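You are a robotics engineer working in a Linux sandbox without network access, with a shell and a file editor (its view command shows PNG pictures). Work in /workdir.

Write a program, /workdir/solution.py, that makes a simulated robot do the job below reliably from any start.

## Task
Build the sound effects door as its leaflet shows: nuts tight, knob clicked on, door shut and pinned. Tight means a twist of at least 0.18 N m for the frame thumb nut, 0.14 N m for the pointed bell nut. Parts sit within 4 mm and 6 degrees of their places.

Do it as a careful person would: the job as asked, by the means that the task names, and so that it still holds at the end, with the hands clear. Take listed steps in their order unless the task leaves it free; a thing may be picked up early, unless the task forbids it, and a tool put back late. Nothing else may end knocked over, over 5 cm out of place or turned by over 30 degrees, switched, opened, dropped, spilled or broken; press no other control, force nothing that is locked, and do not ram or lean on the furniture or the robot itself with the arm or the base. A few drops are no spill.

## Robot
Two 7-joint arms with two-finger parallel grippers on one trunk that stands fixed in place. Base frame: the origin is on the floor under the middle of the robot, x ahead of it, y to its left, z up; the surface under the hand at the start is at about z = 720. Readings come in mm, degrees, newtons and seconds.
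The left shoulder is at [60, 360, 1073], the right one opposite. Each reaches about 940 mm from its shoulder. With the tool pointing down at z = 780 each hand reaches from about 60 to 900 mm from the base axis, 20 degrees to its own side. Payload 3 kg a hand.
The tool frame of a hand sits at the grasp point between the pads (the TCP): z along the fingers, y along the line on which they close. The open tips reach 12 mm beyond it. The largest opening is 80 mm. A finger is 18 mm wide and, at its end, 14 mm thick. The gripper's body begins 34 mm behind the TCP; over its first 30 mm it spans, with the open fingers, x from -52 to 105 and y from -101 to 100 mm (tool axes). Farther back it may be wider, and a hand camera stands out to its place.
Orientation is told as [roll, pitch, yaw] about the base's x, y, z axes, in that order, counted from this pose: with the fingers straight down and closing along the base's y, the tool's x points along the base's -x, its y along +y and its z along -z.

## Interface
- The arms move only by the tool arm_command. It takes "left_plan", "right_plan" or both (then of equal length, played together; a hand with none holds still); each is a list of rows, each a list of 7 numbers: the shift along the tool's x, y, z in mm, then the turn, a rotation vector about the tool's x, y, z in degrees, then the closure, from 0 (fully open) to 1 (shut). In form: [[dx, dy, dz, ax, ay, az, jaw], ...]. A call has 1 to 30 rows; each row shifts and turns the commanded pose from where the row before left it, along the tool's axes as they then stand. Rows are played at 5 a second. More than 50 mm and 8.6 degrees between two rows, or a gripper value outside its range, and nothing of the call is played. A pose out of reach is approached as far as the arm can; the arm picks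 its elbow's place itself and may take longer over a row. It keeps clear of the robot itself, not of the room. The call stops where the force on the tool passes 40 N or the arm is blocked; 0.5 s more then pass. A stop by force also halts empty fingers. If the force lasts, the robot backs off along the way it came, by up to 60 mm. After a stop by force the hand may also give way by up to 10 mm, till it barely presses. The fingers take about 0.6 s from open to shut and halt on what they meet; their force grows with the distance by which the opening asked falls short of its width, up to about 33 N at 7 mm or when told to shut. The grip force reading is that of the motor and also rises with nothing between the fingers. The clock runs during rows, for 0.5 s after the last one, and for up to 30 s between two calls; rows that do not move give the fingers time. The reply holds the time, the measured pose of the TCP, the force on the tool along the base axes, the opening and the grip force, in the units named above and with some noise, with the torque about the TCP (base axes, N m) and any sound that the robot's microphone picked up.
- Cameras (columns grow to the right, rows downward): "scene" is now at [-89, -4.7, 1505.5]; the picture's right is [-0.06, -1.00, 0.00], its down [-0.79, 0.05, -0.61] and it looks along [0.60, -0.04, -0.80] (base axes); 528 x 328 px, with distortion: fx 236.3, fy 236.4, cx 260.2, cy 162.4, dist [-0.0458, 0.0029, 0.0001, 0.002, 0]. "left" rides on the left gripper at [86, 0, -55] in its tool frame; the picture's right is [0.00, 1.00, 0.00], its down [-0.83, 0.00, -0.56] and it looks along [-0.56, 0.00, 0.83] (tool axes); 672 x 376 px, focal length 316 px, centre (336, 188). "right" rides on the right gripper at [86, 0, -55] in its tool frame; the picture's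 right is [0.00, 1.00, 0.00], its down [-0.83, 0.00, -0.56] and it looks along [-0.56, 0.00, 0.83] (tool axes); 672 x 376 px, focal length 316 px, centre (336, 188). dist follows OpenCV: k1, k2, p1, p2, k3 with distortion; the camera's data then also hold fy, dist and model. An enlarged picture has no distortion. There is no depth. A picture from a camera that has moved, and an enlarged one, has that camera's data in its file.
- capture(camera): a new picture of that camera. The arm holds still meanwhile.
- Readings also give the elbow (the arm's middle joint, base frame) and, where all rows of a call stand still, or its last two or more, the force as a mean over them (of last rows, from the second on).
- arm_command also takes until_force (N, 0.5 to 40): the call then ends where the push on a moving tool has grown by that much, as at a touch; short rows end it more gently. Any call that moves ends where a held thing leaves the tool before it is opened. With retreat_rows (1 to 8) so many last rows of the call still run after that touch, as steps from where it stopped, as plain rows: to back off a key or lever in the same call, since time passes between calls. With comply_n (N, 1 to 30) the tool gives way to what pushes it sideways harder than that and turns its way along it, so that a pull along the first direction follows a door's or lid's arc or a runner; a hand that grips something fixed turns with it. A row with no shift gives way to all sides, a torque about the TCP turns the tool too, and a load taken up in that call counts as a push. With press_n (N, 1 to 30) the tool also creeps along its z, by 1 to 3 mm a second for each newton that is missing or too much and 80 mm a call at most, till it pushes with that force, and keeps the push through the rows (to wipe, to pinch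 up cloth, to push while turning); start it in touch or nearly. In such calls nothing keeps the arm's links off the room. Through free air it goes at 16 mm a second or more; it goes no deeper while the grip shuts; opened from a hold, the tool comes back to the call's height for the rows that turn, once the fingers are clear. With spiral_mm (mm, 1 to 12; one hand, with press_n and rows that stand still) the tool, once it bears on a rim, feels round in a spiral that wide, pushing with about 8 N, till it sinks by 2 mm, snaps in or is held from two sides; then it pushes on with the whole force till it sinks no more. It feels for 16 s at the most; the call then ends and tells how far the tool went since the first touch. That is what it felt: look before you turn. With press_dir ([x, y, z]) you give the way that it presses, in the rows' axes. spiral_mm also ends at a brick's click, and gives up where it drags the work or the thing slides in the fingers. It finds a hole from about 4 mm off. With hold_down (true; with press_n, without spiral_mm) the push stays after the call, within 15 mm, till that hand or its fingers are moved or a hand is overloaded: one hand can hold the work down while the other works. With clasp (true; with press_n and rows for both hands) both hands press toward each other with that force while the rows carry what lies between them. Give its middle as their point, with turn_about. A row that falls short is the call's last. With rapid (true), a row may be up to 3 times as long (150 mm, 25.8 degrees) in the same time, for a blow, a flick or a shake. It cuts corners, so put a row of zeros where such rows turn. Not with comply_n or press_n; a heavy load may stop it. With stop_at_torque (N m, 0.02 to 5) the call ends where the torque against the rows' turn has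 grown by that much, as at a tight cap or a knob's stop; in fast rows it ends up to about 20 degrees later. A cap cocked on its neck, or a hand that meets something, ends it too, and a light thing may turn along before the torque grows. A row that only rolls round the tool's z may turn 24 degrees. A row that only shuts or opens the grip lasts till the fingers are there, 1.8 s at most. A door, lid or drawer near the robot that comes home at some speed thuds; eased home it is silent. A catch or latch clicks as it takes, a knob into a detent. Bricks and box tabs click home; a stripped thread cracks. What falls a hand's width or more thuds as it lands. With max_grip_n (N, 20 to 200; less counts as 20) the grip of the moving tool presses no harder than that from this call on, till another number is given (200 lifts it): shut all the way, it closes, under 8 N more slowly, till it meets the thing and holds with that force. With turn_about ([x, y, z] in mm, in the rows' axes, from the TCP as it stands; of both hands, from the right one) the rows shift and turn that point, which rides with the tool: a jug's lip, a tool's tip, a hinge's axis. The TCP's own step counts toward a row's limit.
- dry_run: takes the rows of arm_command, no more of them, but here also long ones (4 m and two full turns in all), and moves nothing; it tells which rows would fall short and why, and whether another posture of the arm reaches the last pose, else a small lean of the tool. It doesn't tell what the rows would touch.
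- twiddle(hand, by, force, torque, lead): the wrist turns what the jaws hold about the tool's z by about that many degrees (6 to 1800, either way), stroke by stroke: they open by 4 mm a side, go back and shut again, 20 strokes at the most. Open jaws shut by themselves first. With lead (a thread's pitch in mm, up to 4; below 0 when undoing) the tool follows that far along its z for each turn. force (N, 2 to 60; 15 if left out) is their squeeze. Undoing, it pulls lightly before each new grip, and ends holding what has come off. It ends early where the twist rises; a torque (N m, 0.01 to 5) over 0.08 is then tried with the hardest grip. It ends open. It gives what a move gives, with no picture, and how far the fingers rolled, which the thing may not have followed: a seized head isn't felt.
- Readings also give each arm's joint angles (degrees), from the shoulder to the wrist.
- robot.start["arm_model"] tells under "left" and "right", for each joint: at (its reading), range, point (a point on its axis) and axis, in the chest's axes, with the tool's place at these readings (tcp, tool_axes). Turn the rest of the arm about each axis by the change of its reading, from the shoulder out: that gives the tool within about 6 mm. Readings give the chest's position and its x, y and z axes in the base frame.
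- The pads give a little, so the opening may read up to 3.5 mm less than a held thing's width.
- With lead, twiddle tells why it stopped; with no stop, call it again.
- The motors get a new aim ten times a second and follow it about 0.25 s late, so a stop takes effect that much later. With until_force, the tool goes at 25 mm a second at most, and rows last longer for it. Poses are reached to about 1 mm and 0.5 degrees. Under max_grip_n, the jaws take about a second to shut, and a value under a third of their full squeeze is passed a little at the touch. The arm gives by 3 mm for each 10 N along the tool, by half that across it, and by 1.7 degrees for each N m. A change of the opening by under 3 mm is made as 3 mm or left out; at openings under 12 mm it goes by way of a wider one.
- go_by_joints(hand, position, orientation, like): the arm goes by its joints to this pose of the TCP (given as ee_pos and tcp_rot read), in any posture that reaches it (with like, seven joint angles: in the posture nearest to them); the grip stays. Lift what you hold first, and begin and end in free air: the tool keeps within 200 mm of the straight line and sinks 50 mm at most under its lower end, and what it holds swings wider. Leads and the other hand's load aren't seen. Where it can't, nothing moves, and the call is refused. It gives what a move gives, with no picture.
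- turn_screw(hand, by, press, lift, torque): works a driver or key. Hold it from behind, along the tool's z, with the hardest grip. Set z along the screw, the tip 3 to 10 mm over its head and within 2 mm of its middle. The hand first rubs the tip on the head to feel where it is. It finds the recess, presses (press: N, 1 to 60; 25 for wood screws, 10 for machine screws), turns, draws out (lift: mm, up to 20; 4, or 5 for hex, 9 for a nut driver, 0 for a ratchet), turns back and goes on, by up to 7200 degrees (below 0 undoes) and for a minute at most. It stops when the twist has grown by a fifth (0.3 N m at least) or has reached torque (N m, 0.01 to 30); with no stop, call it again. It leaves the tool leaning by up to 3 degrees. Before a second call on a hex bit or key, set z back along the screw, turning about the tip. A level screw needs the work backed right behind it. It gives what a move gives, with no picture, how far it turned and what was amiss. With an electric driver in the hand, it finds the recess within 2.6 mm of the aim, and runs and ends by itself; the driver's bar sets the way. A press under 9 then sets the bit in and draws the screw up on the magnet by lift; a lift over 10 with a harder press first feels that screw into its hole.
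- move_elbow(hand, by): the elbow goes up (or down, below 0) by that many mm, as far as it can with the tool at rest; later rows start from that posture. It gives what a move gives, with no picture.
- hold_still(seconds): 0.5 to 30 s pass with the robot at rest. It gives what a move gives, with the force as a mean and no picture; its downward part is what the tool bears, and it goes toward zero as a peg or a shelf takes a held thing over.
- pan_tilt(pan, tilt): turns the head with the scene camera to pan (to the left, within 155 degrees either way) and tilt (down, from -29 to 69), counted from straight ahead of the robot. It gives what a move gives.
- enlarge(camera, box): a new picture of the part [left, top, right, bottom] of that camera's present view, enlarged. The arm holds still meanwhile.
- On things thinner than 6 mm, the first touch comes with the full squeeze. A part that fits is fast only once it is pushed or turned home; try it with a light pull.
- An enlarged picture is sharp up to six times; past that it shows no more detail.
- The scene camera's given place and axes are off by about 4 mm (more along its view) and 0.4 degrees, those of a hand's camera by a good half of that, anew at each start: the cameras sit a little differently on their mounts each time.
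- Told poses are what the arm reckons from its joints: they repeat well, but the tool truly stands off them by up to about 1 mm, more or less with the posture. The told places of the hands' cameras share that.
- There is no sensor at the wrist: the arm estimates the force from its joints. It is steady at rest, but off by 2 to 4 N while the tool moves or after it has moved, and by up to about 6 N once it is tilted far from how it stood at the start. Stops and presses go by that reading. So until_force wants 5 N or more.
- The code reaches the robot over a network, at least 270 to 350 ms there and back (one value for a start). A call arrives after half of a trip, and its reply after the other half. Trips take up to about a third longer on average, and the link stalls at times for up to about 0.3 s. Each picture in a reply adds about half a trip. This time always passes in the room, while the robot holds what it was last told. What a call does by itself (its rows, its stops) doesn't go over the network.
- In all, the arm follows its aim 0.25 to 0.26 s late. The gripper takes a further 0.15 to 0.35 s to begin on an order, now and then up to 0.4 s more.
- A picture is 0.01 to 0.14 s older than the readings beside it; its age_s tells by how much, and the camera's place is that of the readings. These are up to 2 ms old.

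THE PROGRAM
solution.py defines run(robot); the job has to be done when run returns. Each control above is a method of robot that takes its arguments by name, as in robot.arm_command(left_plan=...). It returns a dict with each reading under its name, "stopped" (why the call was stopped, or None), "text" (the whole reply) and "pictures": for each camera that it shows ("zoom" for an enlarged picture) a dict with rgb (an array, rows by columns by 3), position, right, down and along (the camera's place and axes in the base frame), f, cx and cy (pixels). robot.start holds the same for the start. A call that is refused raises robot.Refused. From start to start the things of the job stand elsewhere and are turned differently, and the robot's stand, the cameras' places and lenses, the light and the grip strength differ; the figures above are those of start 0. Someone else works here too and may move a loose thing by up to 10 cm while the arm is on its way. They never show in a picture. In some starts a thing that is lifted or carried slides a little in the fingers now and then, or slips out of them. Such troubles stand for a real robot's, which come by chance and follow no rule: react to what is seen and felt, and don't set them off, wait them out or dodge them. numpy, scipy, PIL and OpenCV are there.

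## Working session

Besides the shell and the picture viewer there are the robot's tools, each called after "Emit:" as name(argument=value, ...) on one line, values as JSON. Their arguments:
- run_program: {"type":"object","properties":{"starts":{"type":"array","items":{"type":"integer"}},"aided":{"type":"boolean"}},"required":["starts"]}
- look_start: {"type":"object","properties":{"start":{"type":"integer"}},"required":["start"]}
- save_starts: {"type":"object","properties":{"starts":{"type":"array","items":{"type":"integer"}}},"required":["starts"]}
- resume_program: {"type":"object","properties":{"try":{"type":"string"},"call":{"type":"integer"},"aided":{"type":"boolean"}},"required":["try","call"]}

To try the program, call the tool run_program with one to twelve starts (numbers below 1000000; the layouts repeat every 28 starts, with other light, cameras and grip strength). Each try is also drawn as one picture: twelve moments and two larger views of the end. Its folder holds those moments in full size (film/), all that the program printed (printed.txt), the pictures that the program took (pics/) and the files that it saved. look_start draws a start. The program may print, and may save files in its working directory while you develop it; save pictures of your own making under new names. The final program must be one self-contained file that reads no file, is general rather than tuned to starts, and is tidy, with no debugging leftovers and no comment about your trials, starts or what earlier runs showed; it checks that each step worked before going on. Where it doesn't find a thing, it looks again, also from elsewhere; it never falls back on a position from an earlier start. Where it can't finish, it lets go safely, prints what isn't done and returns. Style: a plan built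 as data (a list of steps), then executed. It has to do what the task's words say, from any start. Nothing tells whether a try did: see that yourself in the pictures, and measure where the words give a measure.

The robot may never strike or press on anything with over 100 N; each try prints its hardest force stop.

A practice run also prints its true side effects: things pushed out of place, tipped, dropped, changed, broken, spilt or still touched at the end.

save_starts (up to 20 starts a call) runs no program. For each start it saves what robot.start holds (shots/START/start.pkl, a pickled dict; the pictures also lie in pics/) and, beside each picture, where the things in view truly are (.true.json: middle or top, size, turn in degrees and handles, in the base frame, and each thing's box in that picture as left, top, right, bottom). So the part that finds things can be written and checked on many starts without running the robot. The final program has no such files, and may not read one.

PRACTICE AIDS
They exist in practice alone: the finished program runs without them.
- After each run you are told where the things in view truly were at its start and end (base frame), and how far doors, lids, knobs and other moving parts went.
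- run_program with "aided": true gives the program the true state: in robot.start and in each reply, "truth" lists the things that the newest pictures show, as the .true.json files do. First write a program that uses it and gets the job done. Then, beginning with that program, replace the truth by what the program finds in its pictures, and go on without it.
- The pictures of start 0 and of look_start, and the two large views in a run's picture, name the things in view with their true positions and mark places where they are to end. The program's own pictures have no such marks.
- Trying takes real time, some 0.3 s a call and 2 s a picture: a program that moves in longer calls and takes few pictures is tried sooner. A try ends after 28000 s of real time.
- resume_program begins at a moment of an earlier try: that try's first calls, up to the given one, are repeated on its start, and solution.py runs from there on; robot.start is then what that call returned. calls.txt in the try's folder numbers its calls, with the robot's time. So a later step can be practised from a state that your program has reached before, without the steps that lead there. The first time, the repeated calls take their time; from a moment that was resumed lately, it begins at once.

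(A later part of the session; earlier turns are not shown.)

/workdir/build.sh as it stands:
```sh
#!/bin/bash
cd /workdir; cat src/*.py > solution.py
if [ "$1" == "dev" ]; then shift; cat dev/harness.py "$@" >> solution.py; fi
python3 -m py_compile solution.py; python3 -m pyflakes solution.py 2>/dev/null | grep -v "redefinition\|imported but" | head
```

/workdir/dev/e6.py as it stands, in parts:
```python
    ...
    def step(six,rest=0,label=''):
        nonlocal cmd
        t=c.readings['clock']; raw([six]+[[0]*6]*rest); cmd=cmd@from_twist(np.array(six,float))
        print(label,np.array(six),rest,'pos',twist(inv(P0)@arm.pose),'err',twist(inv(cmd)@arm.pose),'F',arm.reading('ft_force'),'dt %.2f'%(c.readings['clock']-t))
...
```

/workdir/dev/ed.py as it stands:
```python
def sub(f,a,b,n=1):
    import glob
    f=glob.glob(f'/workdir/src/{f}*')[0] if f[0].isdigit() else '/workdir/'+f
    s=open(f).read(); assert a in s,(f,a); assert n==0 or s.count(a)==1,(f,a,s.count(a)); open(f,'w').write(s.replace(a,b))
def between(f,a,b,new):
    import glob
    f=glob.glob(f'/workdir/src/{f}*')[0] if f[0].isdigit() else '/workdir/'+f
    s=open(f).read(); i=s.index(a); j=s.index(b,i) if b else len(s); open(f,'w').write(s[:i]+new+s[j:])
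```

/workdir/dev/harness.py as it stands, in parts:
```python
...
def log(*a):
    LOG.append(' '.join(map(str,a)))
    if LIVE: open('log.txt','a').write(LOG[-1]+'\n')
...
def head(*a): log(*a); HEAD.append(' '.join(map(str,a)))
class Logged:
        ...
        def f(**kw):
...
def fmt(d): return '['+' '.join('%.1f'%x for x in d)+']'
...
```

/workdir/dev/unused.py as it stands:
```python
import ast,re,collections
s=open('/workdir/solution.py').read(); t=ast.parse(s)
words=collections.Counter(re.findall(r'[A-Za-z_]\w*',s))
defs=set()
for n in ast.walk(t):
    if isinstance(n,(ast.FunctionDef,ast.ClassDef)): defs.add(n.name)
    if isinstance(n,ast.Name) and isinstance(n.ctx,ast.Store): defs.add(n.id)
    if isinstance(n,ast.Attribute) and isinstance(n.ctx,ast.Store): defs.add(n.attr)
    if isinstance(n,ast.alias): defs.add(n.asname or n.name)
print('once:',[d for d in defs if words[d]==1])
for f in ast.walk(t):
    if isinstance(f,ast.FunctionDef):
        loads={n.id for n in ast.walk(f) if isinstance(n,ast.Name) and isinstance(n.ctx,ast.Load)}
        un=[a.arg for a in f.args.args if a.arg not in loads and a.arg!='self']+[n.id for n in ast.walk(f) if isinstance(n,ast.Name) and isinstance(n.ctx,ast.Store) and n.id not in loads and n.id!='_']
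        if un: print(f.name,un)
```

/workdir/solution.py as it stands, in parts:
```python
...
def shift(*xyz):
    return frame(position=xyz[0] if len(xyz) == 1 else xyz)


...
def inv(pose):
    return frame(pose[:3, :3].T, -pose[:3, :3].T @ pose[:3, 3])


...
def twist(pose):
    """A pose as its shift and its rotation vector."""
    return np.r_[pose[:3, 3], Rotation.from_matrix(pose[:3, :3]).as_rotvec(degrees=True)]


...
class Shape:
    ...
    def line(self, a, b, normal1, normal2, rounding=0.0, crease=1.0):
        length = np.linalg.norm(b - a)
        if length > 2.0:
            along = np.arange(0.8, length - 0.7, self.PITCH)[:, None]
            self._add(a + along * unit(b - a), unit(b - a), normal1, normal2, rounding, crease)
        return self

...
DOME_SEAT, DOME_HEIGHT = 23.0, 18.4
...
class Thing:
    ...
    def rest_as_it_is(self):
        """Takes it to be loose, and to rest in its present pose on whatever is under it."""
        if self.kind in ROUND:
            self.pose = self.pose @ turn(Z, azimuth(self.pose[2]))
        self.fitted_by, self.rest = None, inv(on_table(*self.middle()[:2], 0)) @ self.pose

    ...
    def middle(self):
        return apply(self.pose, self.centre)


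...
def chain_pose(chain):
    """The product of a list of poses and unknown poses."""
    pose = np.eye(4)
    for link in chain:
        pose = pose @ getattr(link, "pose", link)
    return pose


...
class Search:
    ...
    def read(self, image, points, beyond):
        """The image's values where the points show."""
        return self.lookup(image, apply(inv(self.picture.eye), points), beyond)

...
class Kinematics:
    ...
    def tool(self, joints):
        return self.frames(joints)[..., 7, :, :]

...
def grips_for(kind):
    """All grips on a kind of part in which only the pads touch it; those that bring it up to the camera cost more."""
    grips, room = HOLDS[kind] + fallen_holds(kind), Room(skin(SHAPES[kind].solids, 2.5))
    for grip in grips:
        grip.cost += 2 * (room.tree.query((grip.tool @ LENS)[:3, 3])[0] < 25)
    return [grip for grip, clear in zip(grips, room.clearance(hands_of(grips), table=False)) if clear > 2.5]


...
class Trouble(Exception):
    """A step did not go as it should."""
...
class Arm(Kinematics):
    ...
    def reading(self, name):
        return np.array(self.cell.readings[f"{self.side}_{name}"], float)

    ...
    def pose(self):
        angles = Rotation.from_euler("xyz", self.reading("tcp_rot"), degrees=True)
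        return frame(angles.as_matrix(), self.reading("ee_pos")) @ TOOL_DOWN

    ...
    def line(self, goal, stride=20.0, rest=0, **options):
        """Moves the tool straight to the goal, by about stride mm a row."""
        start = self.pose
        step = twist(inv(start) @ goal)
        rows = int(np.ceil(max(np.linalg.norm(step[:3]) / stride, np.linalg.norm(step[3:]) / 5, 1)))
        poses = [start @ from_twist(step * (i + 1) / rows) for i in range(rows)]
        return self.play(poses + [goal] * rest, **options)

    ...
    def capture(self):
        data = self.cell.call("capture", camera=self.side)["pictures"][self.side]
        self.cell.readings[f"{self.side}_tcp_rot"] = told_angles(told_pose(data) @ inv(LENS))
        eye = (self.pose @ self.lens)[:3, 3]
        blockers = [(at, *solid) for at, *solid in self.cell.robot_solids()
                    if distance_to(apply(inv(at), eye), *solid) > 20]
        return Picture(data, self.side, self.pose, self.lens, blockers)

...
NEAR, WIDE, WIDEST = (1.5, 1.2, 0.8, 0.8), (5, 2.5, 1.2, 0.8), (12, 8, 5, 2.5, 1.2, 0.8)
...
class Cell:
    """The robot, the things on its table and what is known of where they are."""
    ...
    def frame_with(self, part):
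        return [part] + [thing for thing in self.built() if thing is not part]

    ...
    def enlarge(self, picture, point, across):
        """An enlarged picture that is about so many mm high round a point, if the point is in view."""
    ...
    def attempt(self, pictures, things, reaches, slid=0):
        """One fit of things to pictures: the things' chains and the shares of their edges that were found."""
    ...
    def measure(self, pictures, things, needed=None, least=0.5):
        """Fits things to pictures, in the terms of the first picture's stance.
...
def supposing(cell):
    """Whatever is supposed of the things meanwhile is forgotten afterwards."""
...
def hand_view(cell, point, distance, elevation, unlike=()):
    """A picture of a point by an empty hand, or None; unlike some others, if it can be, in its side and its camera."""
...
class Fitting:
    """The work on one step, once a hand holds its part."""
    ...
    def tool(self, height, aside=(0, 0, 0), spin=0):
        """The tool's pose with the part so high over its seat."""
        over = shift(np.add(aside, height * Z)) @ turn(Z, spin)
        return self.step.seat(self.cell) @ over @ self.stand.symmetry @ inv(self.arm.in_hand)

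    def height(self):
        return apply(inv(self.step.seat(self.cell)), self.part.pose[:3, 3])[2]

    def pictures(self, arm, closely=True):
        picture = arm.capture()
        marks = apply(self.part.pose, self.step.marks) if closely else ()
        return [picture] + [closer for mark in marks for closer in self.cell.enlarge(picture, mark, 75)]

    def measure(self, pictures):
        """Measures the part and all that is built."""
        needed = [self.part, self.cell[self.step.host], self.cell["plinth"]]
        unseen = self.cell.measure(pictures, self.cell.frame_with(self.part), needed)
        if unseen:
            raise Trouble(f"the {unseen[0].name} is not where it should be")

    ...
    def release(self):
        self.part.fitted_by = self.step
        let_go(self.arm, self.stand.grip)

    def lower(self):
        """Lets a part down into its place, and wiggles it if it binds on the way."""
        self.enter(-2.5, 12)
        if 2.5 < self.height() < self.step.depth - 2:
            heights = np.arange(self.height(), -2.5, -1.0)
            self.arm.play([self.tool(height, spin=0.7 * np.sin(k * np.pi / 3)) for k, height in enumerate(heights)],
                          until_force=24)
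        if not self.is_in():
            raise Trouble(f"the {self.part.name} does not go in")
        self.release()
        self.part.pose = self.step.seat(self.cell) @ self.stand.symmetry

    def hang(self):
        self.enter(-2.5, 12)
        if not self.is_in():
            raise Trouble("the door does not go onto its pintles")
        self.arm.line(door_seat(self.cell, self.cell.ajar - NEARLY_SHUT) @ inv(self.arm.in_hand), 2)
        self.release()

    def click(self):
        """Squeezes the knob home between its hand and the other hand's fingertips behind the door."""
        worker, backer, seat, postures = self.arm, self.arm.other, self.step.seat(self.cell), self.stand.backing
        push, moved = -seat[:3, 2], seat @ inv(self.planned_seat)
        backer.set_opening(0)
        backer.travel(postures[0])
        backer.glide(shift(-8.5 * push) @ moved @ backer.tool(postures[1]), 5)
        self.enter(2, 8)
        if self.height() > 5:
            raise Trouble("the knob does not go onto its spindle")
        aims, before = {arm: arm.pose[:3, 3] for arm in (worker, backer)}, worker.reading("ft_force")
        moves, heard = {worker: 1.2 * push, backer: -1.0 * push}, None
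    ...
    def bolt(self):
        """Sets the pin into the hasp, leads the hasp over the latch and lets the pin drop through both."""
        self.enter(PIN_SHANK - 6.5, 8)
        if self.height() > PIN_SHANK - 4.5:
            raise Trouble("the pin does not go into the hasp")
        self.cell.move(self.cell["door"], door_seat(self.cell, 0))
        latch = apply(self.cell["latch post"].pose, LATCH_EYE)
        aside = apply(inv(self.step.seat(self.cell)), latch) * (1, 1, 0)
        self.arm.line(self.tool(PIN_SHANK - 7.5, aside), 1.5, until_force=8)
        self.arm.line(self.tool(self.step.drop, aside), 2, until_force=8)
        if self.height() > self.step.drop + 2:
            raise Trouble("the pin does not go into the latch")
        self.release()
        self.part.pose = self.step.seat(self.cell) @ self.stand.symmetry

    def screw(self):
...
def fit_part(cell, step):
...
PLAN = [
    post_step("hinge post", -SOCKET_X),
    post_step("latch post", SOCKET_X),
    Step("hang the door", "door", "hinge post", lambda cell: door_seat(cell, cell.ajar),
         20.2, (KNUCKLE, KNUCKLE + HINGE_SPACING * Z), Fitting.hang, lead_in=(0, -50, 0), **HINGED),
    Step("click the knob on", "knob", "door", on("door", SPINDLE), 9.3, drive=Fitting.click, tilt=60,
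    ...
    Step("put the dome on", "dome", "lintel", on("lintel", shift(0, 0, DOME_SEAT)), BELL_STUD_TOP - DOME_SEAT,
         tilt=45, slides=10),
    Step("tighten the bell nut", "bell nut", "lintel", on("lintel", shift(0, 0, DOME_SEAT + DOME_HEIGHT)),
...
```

View /workdir/v/a.png

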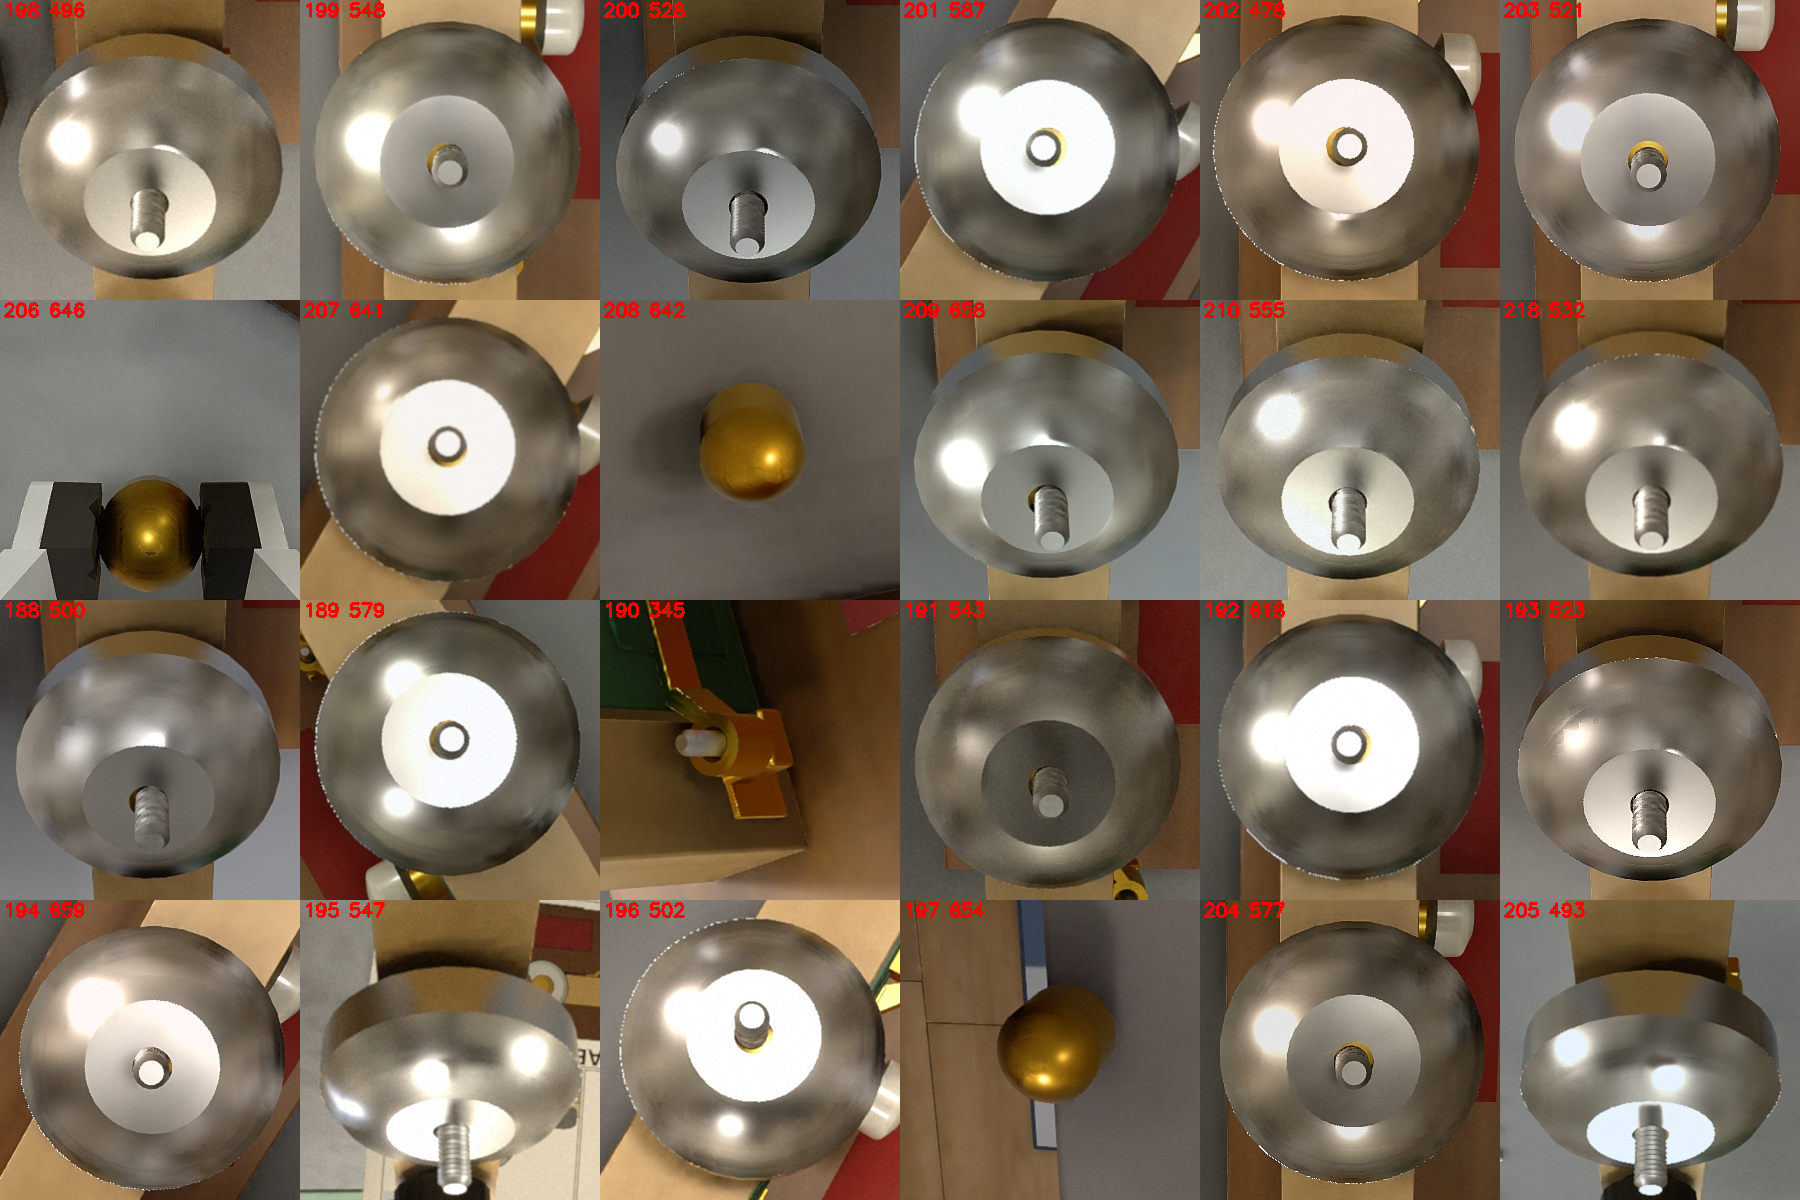

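```bash
cd /workdir && cat dev/resume.py; grep "^== fit dome" runs/066*/log.txt; grep -A12 "^== fit dome" runs/066_start18[0-2]/log.txt | cut -c1-200; grep -n "def gap" -A5 src/10*
```

```text
import sys,pickle,zlib,base64,glob
d=glob.glob(f'/workdir/runs/{sys.argv[1]}*')[0]; D=pickle.load(open(d+'/dev.pkl','rb')); S=D['states'][sys.argv[2]]; S['scene']=D['scene']
if sys.argv[2].startswith('recover'): print('NOTE: resumes at the action; recover is forced'); S['recover']=True
open('/workdir/solution.py','a').write(f'\nRESUME={base64.b64encode(zlib.compress(pickle.dumps(S)))!r}\n'); print(d.split('/')[-1],'call',S['n'])
runs/066_start177/log.txt:== fit dome call 551 t=1597 cpu=233 mem=275
runs/066_start178/log.txt:== fit dome call 515 t=1551 cpu=266 mem=256
runs/066_start179/log.txt:== fit dome call 498 t=1497 cpu=184 mem=245
runs/066_start180/log.txt:== fit dome call 456 t=1562 cpu=482 mem=238
runs/066_start181/log.txt:== fit dome call 415 t=1249 cpu=134 mem=240
runs/066_start182/log.txt:== fit dome call 512 t=1482 cpu=193 mem=239
runs/066_start183/log.txt:== fit dome call 427 t=1296 cpu=155 mem=240
runs/066_start184/log.txt:== fit dome call 492 t=1472 cpu=183 mem=245
runs/066_start185/log.txt:== fit dome call 497 t=1471 cpu=197 mem=238
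runs/066_start186/log.txt:== fit dome call 402 t=1241 cpu=162 mem=244
runs/066_start187/log.txt:== fit dome call 520 t=1541 cpu=182 mem=242
runs/066_start180/log.txt:== fit dome call 456 t=1562 cpu=482 mem=238
runs/066_start180/log.txt-  fetch dome r14 0.3
runs/066_start180/log.txt-  [462] m54 r2 dome 0.90 [0.2 0.3 0.0 -0.0 0.0 -1.7] 
runs/066_start180/log.txt-  [468] m55 r2 dome* 0.94 [-0.8 -0.0 -1.0 0.1 0.1 -0.0] 
runs/066_start180/log.txt-  [475] m56 r4 dome* 0.92 
runs/066_start180/log.txt-  [481] m57 r4 dome* 0.91 
runs/066_start180/log.txt-  height 0.2
runs/066_start180/log.txt-  [489] m58 r4 dome 0.89 
runs/066_start180/log.txt-  seat error [0.3 -0.1 0.2 0.2 0.0 -0.0] 
runs/066_start180/log.txt-== fit bell nut call 491 t=1641 cpu=489 mem=238
runs/066_start180/log.txt-  fetch bell nut l0 1.1
runs/066_start180/log.txt-  [496] m59 l2 bell nut 0.95 
runs/066_start180/log.txt-  [502] m60 l2 bell nut* 0.88 
--
runs/066_start181/log.txt:== fit dome call 415 t=1249 cpu=134 mem=240
runs/066_start181/log.txt-  fetch dome l0 0.1
runs/066_start181/log.txt-  [419] m49 l2 dome 0.91 
runs/066_start181/log.txt-  [425] m50 l2 dome* 0.92 
runs/066_start181/log.txt-  [431] m51 l4 dome* 0.95 
runs/066_start181/log.txt-  [438] m52 l4 dome* 0.93 
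runs/066_start181/log.txt-  [440] arm_command left F=[0.5, -0.4, 6.0] z=962.3 w=49.5 stopped=
runs/066_start181/log.txt-  height 0.2
runs/066_start181/log.txt-  [446] m53 l4 dome 0.93 
runs/066_start181/log.txt-  seat error [0.0 -0.8 0.2 -0.0 0.1 180.0] 
runs/066_start181/log.txt-== fit bell nut call 447 t=1316 cpu=141 mem=240
runs/066_start181/log.txt-  fetch bell nut r0 0.9
runs/066_start181/log.txt-  [452] m54 r2 bell nut 0.91 [-0.9 0.3 -0.0 0.0 0.0 -1.2] 
--
runs/066_start182/log.txt:== fit dome call 512 t=1482 cpu=193 mem=239
runs/066_start182/log.txt-  fetch dome l25 0.3
runs/066_start182/log.txt-  [517] m61 l2 dome 0.84 
runs/066_start182/log.txt-  [523] m62 l2 dome* 0.85 
runs/066_start182/log.txt-  [529] m63 l4 dome* 0.90 
runs/066_start182/log.txt-  [539] m64 l6 dome* 0.93 
runs/066_start182/log.txt-  height 0.0
runs/066_start182/log.txt-  [547] m65 l4 dome 0.98 
runs/066_start182/log.txt-  seat error [0.0 0.8 0.2 -0.2 0.1 180.0] 
runs/066_start182/log.txt-== fit bell nut call 548 t=1560 cpu=200 mem=239
runs/066_start182/log.txt-  fetch bell nut l0 0.8
runs/066_start182/log.txt-  [552] m66 l2 bell nut 0.95 
runs/066_start182/log.txt-  [558] m67 l2 bell nut* 0.93 
56:def gap(a, b):
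57-    """The distance and the angle between two poses."""
58-    step = twist(inv(a) @ b)
59-    return np.linalg.norm(step[:3]), np.linalg.norm(step[3:])
60-
61-
```

```bash
cd /workdir && cat > /tmp/e.py <<'E'
exec(open('/workdir/dev/ed.py').read())
sub('80','''    def lower(self):
        """Lets a part down into its place, and wiggles it if it binds on the way."""
''','''    def sink(self):
        """Lets a part down into its place, and wiggles it if it binds on the way."""
''')
sub('80','''            raise Trouble(f"the {self.part.name} does not go in")
        self.release()
        self.part.pose = self.step.seat(self.cell) @ self.stand.symmetry

''','''            raise Trouble(f"the {self.part.name} does not go in")

    def leave(self):
        """Lets go of a part that is on its seat or will drop there."""
        self.release()
        self.part.pose = self.step.seat(self.cell) @ self.stand.symmetry

    def lower(self):
        self.sink()
        self.leave()

    def centre(self):
        """Leaves a part clear of its stud all round, so that it cannot wedge on it while its nut is turned."""
        self.sink()
        for _ in range(5):
            self.arm.line(self.tool(0.8), 2, until_force=8)
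            self.measure(self.pictures(self.arm) + self.pictures(self.arm.other))
            if np.hypot(*(self.tool(0.8) - self.arm.pose)[:2, 3]) < 0.3:
                break
        self.leave()

''')
sub('80','''            raise Trouble("the pin does not go into the latch")
        self.release()
        self.part.pose = self.step.seat(self.cell) @ self.stand.symmetry
''','''            raise Trouble("the pin does not go into the latch")
        self.leave()
''')
sub('90','''         tilt=45, slides=10),''','''         drive=Fitting.centre, tilt=45, slides=10),''')
E
python3 /tmp/e.py && cat > dev/cen.py <<'E'

def dome_off(c,pics):
    d=c['dome']; keep=(d.pose,d.fitted_by)
    with supposing(c):
        d.fitted_by=PLAN[-1]; ch,sh=c.attempt(pics,c.frame_with(d),NEAR)
        o=(chain_pose(ch[d])@shift(0,0,17)-chain_pose(ch[c['lintel']])@shift(0,0,DOME_SEAT+17))[:2,3]
    return f'{o.round(2)} |{np.hypot(*o):.2f}| share {sh[0]:.2f}'
_inspect=inspect
def inspect(c,st,pics):
    _inspect(c,st,pics)
    if st.part=='dome':
        head('   OFFSET inspect',dome_off(c,pics))
_m=Fitting.measure
def _measure(f,pics):
    _m(f,pics)
    if f.part.kind=='dome' and f.height()<5: log('     in hand: to go',fmt(twist(inv(f.arm.pose)@f.tool(.8))),(f.tool(.8)-f.arm.pose)[:3,3].round(2),'F',f.arm.reading('ft_force'))
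Fitting.measure=_measure
TRIALS=[(Fitting.lower,None),(Fitting.centre,0),(Fitting.centre,35),(Fitting.centre,14),(Fitting.centre,45),(Fitting.centre,25),(Fitting.centre,0)]
def fit_many(c,st):
    d=c['dome']
    while TRIALS:
        st.drive,tilt=TRIALS.pop(0)
        if d.fitted_by: d.rest_as_it_is()
        base=[(g,g.cost) for g in grips_for('dome')]
        for g,k in base: g.cost=k+(0 if tilt is None or abs(g.tilt-tilt)<1 else 4)
        head('TRIAL',st.drive.__name__,tilt)
        try: fit_part(c,st)
        finally:
            for g,k in base: g.cost=k
        p=hand_view(c,d.middle(),170,88); pics=[p]+c.enlarge(p,d.middle()+12*Z,70)
        head('   OFFSET from above',dome_off(c,pics),'call',c.robot.n)
PLAN[9].action=fit_many
_call=Cell.call
def _c(c,control,**k):
    r=_call(c,control,**k)
    if control=='twiddle':
        a=[a for a in c.arms if a.side==k['hand']][0]; p=a.capture()
        head('   OFFSET after twiddle',dome_off(c,[p]+c.enlarge(p,c['dome'].middle(),80)),a.pose[2,3].round(1))
    return r
Cell.call=_c
E
./build.sh dev dev/cen.py && python3 dev/resume.py 066_start186 "fit dome" && python3 - <<'E'
import re
s=open('/workdir/solution.py').read()
ns={}; exec(compile(s,'s','exec'),ns); print(ns['PLAN'][9].title, len(ns['PLAN']))
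import pickle,zlib,base64
S=pickle.loads(zlib.decompress(base64.b64decode(ns['RESUME']))); print(S['done'],S['ndone'],S['things']['dome'][0].keys())
E
```

```text
066_start186 call 402
put the dome on 12
['bring hinge post', 'bring latch post', 'bring door', 'bring knob', 'bring pin', 'bring lintel', 'bring first nut', 'bring second nut', 'bring dome', 'bring bell nut', 'fit hinge post', 'fit latch post', 'fit door', 'fit knob', 'shut door', 'fit pin', 'fit lintel', 'fit first nut', 'fit second nut'] 9 dict_keys(['name', 'kind', 'size', 'centre', 'pose', 'rest', 'last_seen', 'handy', 'fast', 'in_doubt', 'faint'])
```

Emit:
resume_program(try="066_start186", call=402, aided=true)

```text
start 186: the program ran to its end; ended at 2180 s after 454 calls; force stops 0; side effects: none; picture: runs/076_start186/film.png
truly, at the start (base frame, mm): door plinth middle [625.0, 143.0, 740.0], turned -123.0 degrees; hinge post middle [757.0, 246.0, 741.0], turned -139.0 degrees; latch post middle [429.0, -2.0, 745.0], turned -135.0 degrees; small door middle [559.0, -107.0, 806.0], turned -144.0 degrees; lintel middle [470.0, 54.0, 746.0], turned -49.0 degrees; bell dome middle [865.0, 364.0, 729.0], turned -57.0 degrees; locking pin middle [452.0, 160.0, 727.0], turned -20.0 degrees; china door knob middle [726.0, 362.0, 733.0], turned 86.0 degrees; frame thumb nut middle [453.0, 231.0, 727.0], turned -61.0 degrees; frame thumb nut middle [667.0, -55.0, 727.0], turned 117.0 degrees; pointed bell nut middle [617.0, 392.0, 731.0], turned -125.0 degrees; slotted door rest middle [567.0, -114.0, 732.0], turned -144.0 degrees; door leaflet middle [821.0, -152.0, 853.0], turned -135.0 degrees; pin block middle [788.0, 117.0, 735.0], turned -135.0 degrees
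truly, at the end (base frame, mm): door plinth middle [625.0, 142.0, 740.0], turned -123.0 degrees; hinge post middle [671.0, 195.0, 841.0], turned -123.0 degrees; latch post middle [594.0, 85.0, 841.0], turned -124.0 degrees; small door middle [621.0, 143.0, 842.0], turned -124.0 degrees; lintel middle [639.0, 134.0, 951.0], turned 57.0 degrees; bell dome middle [639.0, 134.0, 957.0], turned -152.0 degrees; locking pin middle [578.0, 95.0, 859.0], turned 50.0 degrees; china door knob middle [596.0, 125.0, 821.0], turned 56.0 degrees; frame thumb nut middle [677.0, 192.0, 950.0], turned 1.0 degrees; frame thumb nut middle [600.0, 75.0, 950.0], turned 71.0 degrees; pointed bell nut middle [639.0, 134.0, 978.0], turned -162.0 degrees
   OFFSET after twiddle [ 0.12 -0.02] |0.12| share 0.98 985.7
   OFFSET after twiddle [ 0.1  -0.04] |0.11| share 0.98 983.6
   OFFSET after twiddle [-0.05 -0.09] |0.11| share 0.96 983.3
   OFFSET after twiddle [0.24 0.15] |0.28| share 0.97 983.0
   OFFSET after twiddle [0.24 0.23] |0.33| share 0.98 982.1
[856] The door is built, shut and pinned.
```

```bash
cd /workdir; grep -v "^  \[[0-9]*\] m[0-9]* .*dome.*[0-9]$" runs/076_start186/log.txt | grep -v " m[0-9]* " | cut -c1-170
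```

```text
== fit dome call 402 t=1242 cpu=1 mem=104
TRIAL lower None
  fetch dome l25 0.4
  [427] arm_command left F=[0.9, 0.4, 5.0] z=965.0 w=49.1 stopped=
  height 0.4
   OFFSET inspect [-0.48 -0.71] |0.85| share 0.94
   OFFSET from above [-0.47 -0.69] |0.84| share 0.94 call 438
TRIAL centre 0
  fetch dome l0 0.2
  [466] arm_command left F=[0.3, 0.0, 5.7] z=962.5 w=49.0 stopped=
  height 0.9
  [467] arm_command left F=[0.4, -1.0, 5.8] z=962.5 w=49.0 stopped=
     in hand: to go [-0.3 0.2 -0.8 -0.2 0.3 -0.1] [0.04 0.38 0.8 ] F [ 0.4 -1.   5.8]
     in hand: to go [-0.2 0.2 -0.8 -0.1 -0.0 0.2] [-0.09  0.27  0.81] F [ 1.4 -1.7  3.5]
   OFFSET inspect [ 0.1  -0.22] |0.24| share 0.95
   OFFSET from above [ 0.12 -0.15] |0.19| share 0.97 call 489
TRIAL centre 35
  fetch dome l35 0.4
  height 0.0
     in hand: to go [-0.6 0.2 -0.5 -0.1 0.2 -0.3] [0.25 0.8  0.09] F [ 1.2 -0.3  3.4]
     in hand: to go [0.1 -0.1 -0.7 0.1 -0.2 0.1] [0.22 0.21 0.62] F [ 0.6 -1.7  4.3]
     in hand: to go [0.2 -0.1 -0.7 0.1 -0.2 0.1] [0.21 0.14 0.69] F [ 0.4 -1.7  4.6]
   OFFSET inspect [-0.05 -0.1 ] |0.11| share 0.95
   OFFSET from above [0.03 0.02] |0.03| share 0.97 call 542
TRIAL centre 14
  fetch dome l14 0.2
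  height 0.1
     in hand: to go [0.5 -0.4 -1.1 0.3 -0.0 0.5] [ 0.17 -0.43  1.15] F [ 1.8 -1.2  2.6]
     in hand: to go [-0.2 -0.3 -1.2 -0.4 -0.1 -0.3] [0.46 0.2  1.13] F [ 1.4 -0.3  1.2]
     in hand: to go [-0.4 -0.1 -0.3 0.2 -0.1 -0.1] [0.33 0.31 0.25] F [ 0.9 -0.6 -0.2]
     in hand: to go [-0.3 -0.2 -0.6 -0.1 0.3 0.3] [0.41 0.28 0.48] F [ 1.  -1.2 -0.2]
     in hand: to go [0.7 0.2 0.8 0.3 0.1 -0.1] [-0.61 -0.59 -0.6 ] F [ 0.7 -1.   0.5]
   OFFSET inspect [0.45 0.35] |0.57| share 0.97
   OFFSET from above [0.45 0.32] |0.55| share 0.96 call 610
TRIAL centre 45
  fetch dome l45 0.7
  [637] arm_command left F=[-2.2, 0.7, 6.7] z=964.7 w=49.1 stopped=
  height 0.2
  [638] arm_command left F=[-1.7, 0.8, 4.7] z=964.7 w=49.1 stopped=
     in hand: to go [-0.7 0.2 -0.2 -0.4 -0.4 0.0] [ 0.22 -0.33  0.66] F [-1.7  0.8  4.7]
     in hand: to go [-1.0 0.0 -0.0 0.5 0.2 -0.1] [ 0.   -0.71  0.74] F [0.2 1.1 4.3]
     in hand: to go [-0.6 -0.4 -0.4 -0.2 -0.2 -0.2] [-0.39 -0.12  0.67] F [-0.5  1.9  3.6]
     in hand: to go [0.0 0.3 -1.1 0.1 0.2 0.3] [0.32 0.8  0.75] F [ 0.2  1.1 -0.1]
     in hand: to go [-0.3 0.1 -0.2 -0.2 -0.1 0.0] [ 0.06 -0.07  0.29] F [ 0.3  1.  -0.9]
   OFFSET inspect [ 0.02 -0.24] |0.24| share 0.92
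   OFFSET from above [-0.09  0.01] |0.09| share 0.95 call 674
TRIAL centre 25
  fetch dome l25 0.3
  height -0.1
     in hand: to go [0.9 0.0 -0.4 0.4 -0.2 0.2] [-0.37 -0.57  0.78] F [0.9 0.1 1.5]
     in hand: to go [-0.4 0.3 -0.1 0.1 0.1 0.0] [-0.01  0.54 -0.08] F [ 0.7  0.8 -0.1]
     in hand: to go [0.4 -0.3 -0.0 0.3 0.1 0.2] [ 0.07 -0.5   0.19] F [ 0.9  0.5 -0.5]
     in hand: to go [0.5 -0.5 -0.1 -0.6 0.2 -0.2] [ 0.18 -0.59  0.32] F [ 1.1  0.9 -1. ]
     in hand: to go [-0.5 0.2 0.3 0.1 0.2 0.0] [ 0.02  0.43 -0.46] F [0.2 0.  0.4]
   OFFSET inspect [-0.04 -0.49] |0.49| share 0.97
   OFFSET from above [ 0.02 -0.44] |0.44| share 0.97 call 739
TRIAL centre 0
  fetch dome l0 0.2
  height 0.0
     in hand: to go [-0.3 -0.4 -0.8 -0.3 0.2 0.2] [0.51 0.02 0.81] F [ 1.  -1.1  2.6]
     in hand: to go [-0.2 -0.4 -0.8 0.0 -0.1 0.2] [ 0.48 -0.04  0.78] F [ 0.8 -1.1  1.7]
     in hand: to go [-0.3 -0.4 -0.8 -0.0 -0.1 -0.3] [0.5  0.   0.76] F [ 0.6 -1.   2.1]
     in hand: to go [0.3 0.0 -0.8 0.1 -0.0 0.3] [-0.19 -0.22  0.84] F [ 0.8 -1.  -0.3]
   OFFSET inspect [0.15 0.1 ] |0.18| share 0.96
   OFFSET from above [0.15 0.13] |0.20| share 0.97 call 794
== fit bell nut call 794 t=1897 cpu=98 mem=180
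  fetch bell nut l0 0.7
  [818] arm_command left F=[0.8, 0.5, 1.3] z=987.6 w=21.0 stopped=stopped in row 7 (left hand): the force on the tool changed by as much as was asked; the commanded pose 
  height 6.6
  [822] twiddle left F=[1.2, -0.3, -0.7] z=987.6 w=34.2 stopped= fingers rolled: 540.0 strokes: 4
   OFFSET after twiddle [-0.26  0.04] |0.26| share 0.95 987.6
  [826] twiddle left F=[0.9, -0.5, 1.0] z=985.7 w=34.1 stopped= fingers rolled: 540.0 strokes: 4
   OFFSET after twiddle [ 0.12 -0.02] |0.12| share 0.98 985.7
  [830] twiddle left F=[1.1, -0.5, -0.4] z=983.6 w=34.1 stopped= fingers rolled: 540.0 strokes: 4
   OFFSET after twiddle [ 0.1  -0.04] |0.11| share 0.98 983.6
  [834] twiddle left F=[0.9, -0.8, 0.2] z=983.3 w=32.8 stopped= fingers rolled: 540.0 strokes: 4
   OFFSET after twiddle [-0.05 -0.09] |0.11| share 0.96 983.3
  [838] twiddle left F=[0.7, -1.2, -0.2] z=983.0 w=33.5 stopped=the twist at the wrist rose to the torque asked for fingers rolled: 2.0 strokes: 2
   OFFSET after twiddle [0.24 0.15] |0.28| share 0.97 983.0
  [842] twiddle left F=[1.3, -1.5, 1.2] z=982.1 w=32.7 stopped=the twist at the wrist rose to the torque asked for fingers rolled: 1.0 strokes: 2
   OFFSET after twiddle [0.24 0.23] |0.33| share 0.98 982.1
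  seat error [-0.1 0.1 -0.3 -0.7 0.3 -60.0] [639.0, 134.0, 978.0] yaw -162.0 tilt 0
== check dome call 849 t=2146 cpu=108 mem=180
[856] The door is built, shut and pinned.
== end call 856 t=2180 cpu=113 mem=180
```

```bash
cd /workdir && cat build.sh && ./build.sh && python3 dev/unused.py; awk 'length>120' solution.py | wc -l; wc -l solution.py; diff sol_clean_m.py solution.py
```

```text
#!/bin/bash
cd /workdir; cat src/*.py > solution.py
if [ "$1" == "dev" ]; then shift; cat dev/harness.py "$@" >> solution.py; fi
python3 -m py_compile solution.py; python3 -m pyflakes solution.py 2>/dev/null | grep -v "redefinition\|imported but" | head
once: ['__getitem__']
shut_door ['step']
0
3013 solution.py
2563c2563
<     def lower(self):
---
>     def sink(self):
2571a2572,2574
> 
>     def leave(self):
>         """Lets go of a part that is on its seat or will drop there."""
2574a2578,2591
>     def lower(self):
>         self.sink()
>         self.leave()
> 
>     def centre(self):
>         """Leaves a part clear of its stud all round, so that it cannot wedge on it while its nut is turned."""
>         self.sink()
>         for _ in range(5):
>             self.arm.line(self.tool(0.8), 2, until_force=8)
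>             self.measure(self.pictures(self.arm) + self.pictures(self.arm.other))
>             if np.hypot(*(self.tool(0.8) - self.arm.pose)[:2, 3]) < 0.3:
>                 break
>         self.leave()
> 
2616,2617c2633
<         self.release()
<         self.part.pose = self.step.seat(self.cell) @ self.stand.symmetry
---
>         self.leave()
2897c2913
<          tilt=45, slides=10),
---
>          drive=Fitting.centre, tilt=45, slides=10),
```

```bash
cd /workdir && cp solution.py sol_clean_n.py && rm -rf src_bak_n && cp -r src src_bak_n && grep -n "RESUME\|truth\|open(" solution.py | head; tail -n 60 solution.py
```

```text
    look_again(cell)
    for thing in cell.loose():
        thing.handy = False
    if part.pose is None and not found_in_place(cell, step):
        locate(cell, part, part.last_seen, fallen=True)
        part.faint = np.linalg.norm(part.middle() - part.last_seen) < 8
        look_round(cell, part)


def persist(cell, action, step):
    for attempt in range(TRIES):
        try:
            if attempt or cell[step.part].pose is None:
                recover(cell, step, afresh=attempt % 3 == 0)
            return action(cell, step)
        except Exception as trouble:    # a fit that breaks down on a picture calls for a new look, too
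            print(f"Trouble with the step '{step.title}': {trouble}.")
    raise Trouble(f"the step '{step.title}' is given up")


def prepare(cell):
    for _ in range(3):
        try:
            find_kit(cell)
            return choose_ajar(cell)
        except Exception as trouble:
            print(f"Trouble with finding the kit: {trouble}.")
    raise Trouble("the kit is not found")


def stand_down(cell):
    """Sets down what is still held and takes the hands away."""
    for attempt in range(TRIES):
        try:
            feel_hands(cell)
            for arm in cell.arms:
                if arm.load and attempt < 3:
                    put_away(cell, arm)
                elif arm.load:
                    let_down(arm)
            return cell.park()
        except Exception as trouble:
            print(f"Trouble with clearing the hands: {trouble}.")


def run(robot):
    cell = Cell(robot)
    try:
        prepare(cell)
        for step in PLAN:
            for coming in 2 * PLAN[len(cell.done):]:
                if coming.drive and not cell[coming.part].handy:
                    persist(cell, bring_within_reach, coming)
            persist(cell, step.action, step)
            cell.done.append(step)
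    except Trouble as trouble:
        print(f"Stopping: {trouble}.")
    stand_down(cell)
    left = [step.title for step in PLAN[len(cell.done):]]
    print(f"Not done: {'; '.join(left)}." if left else "The door is built, shut and pinned.")
```

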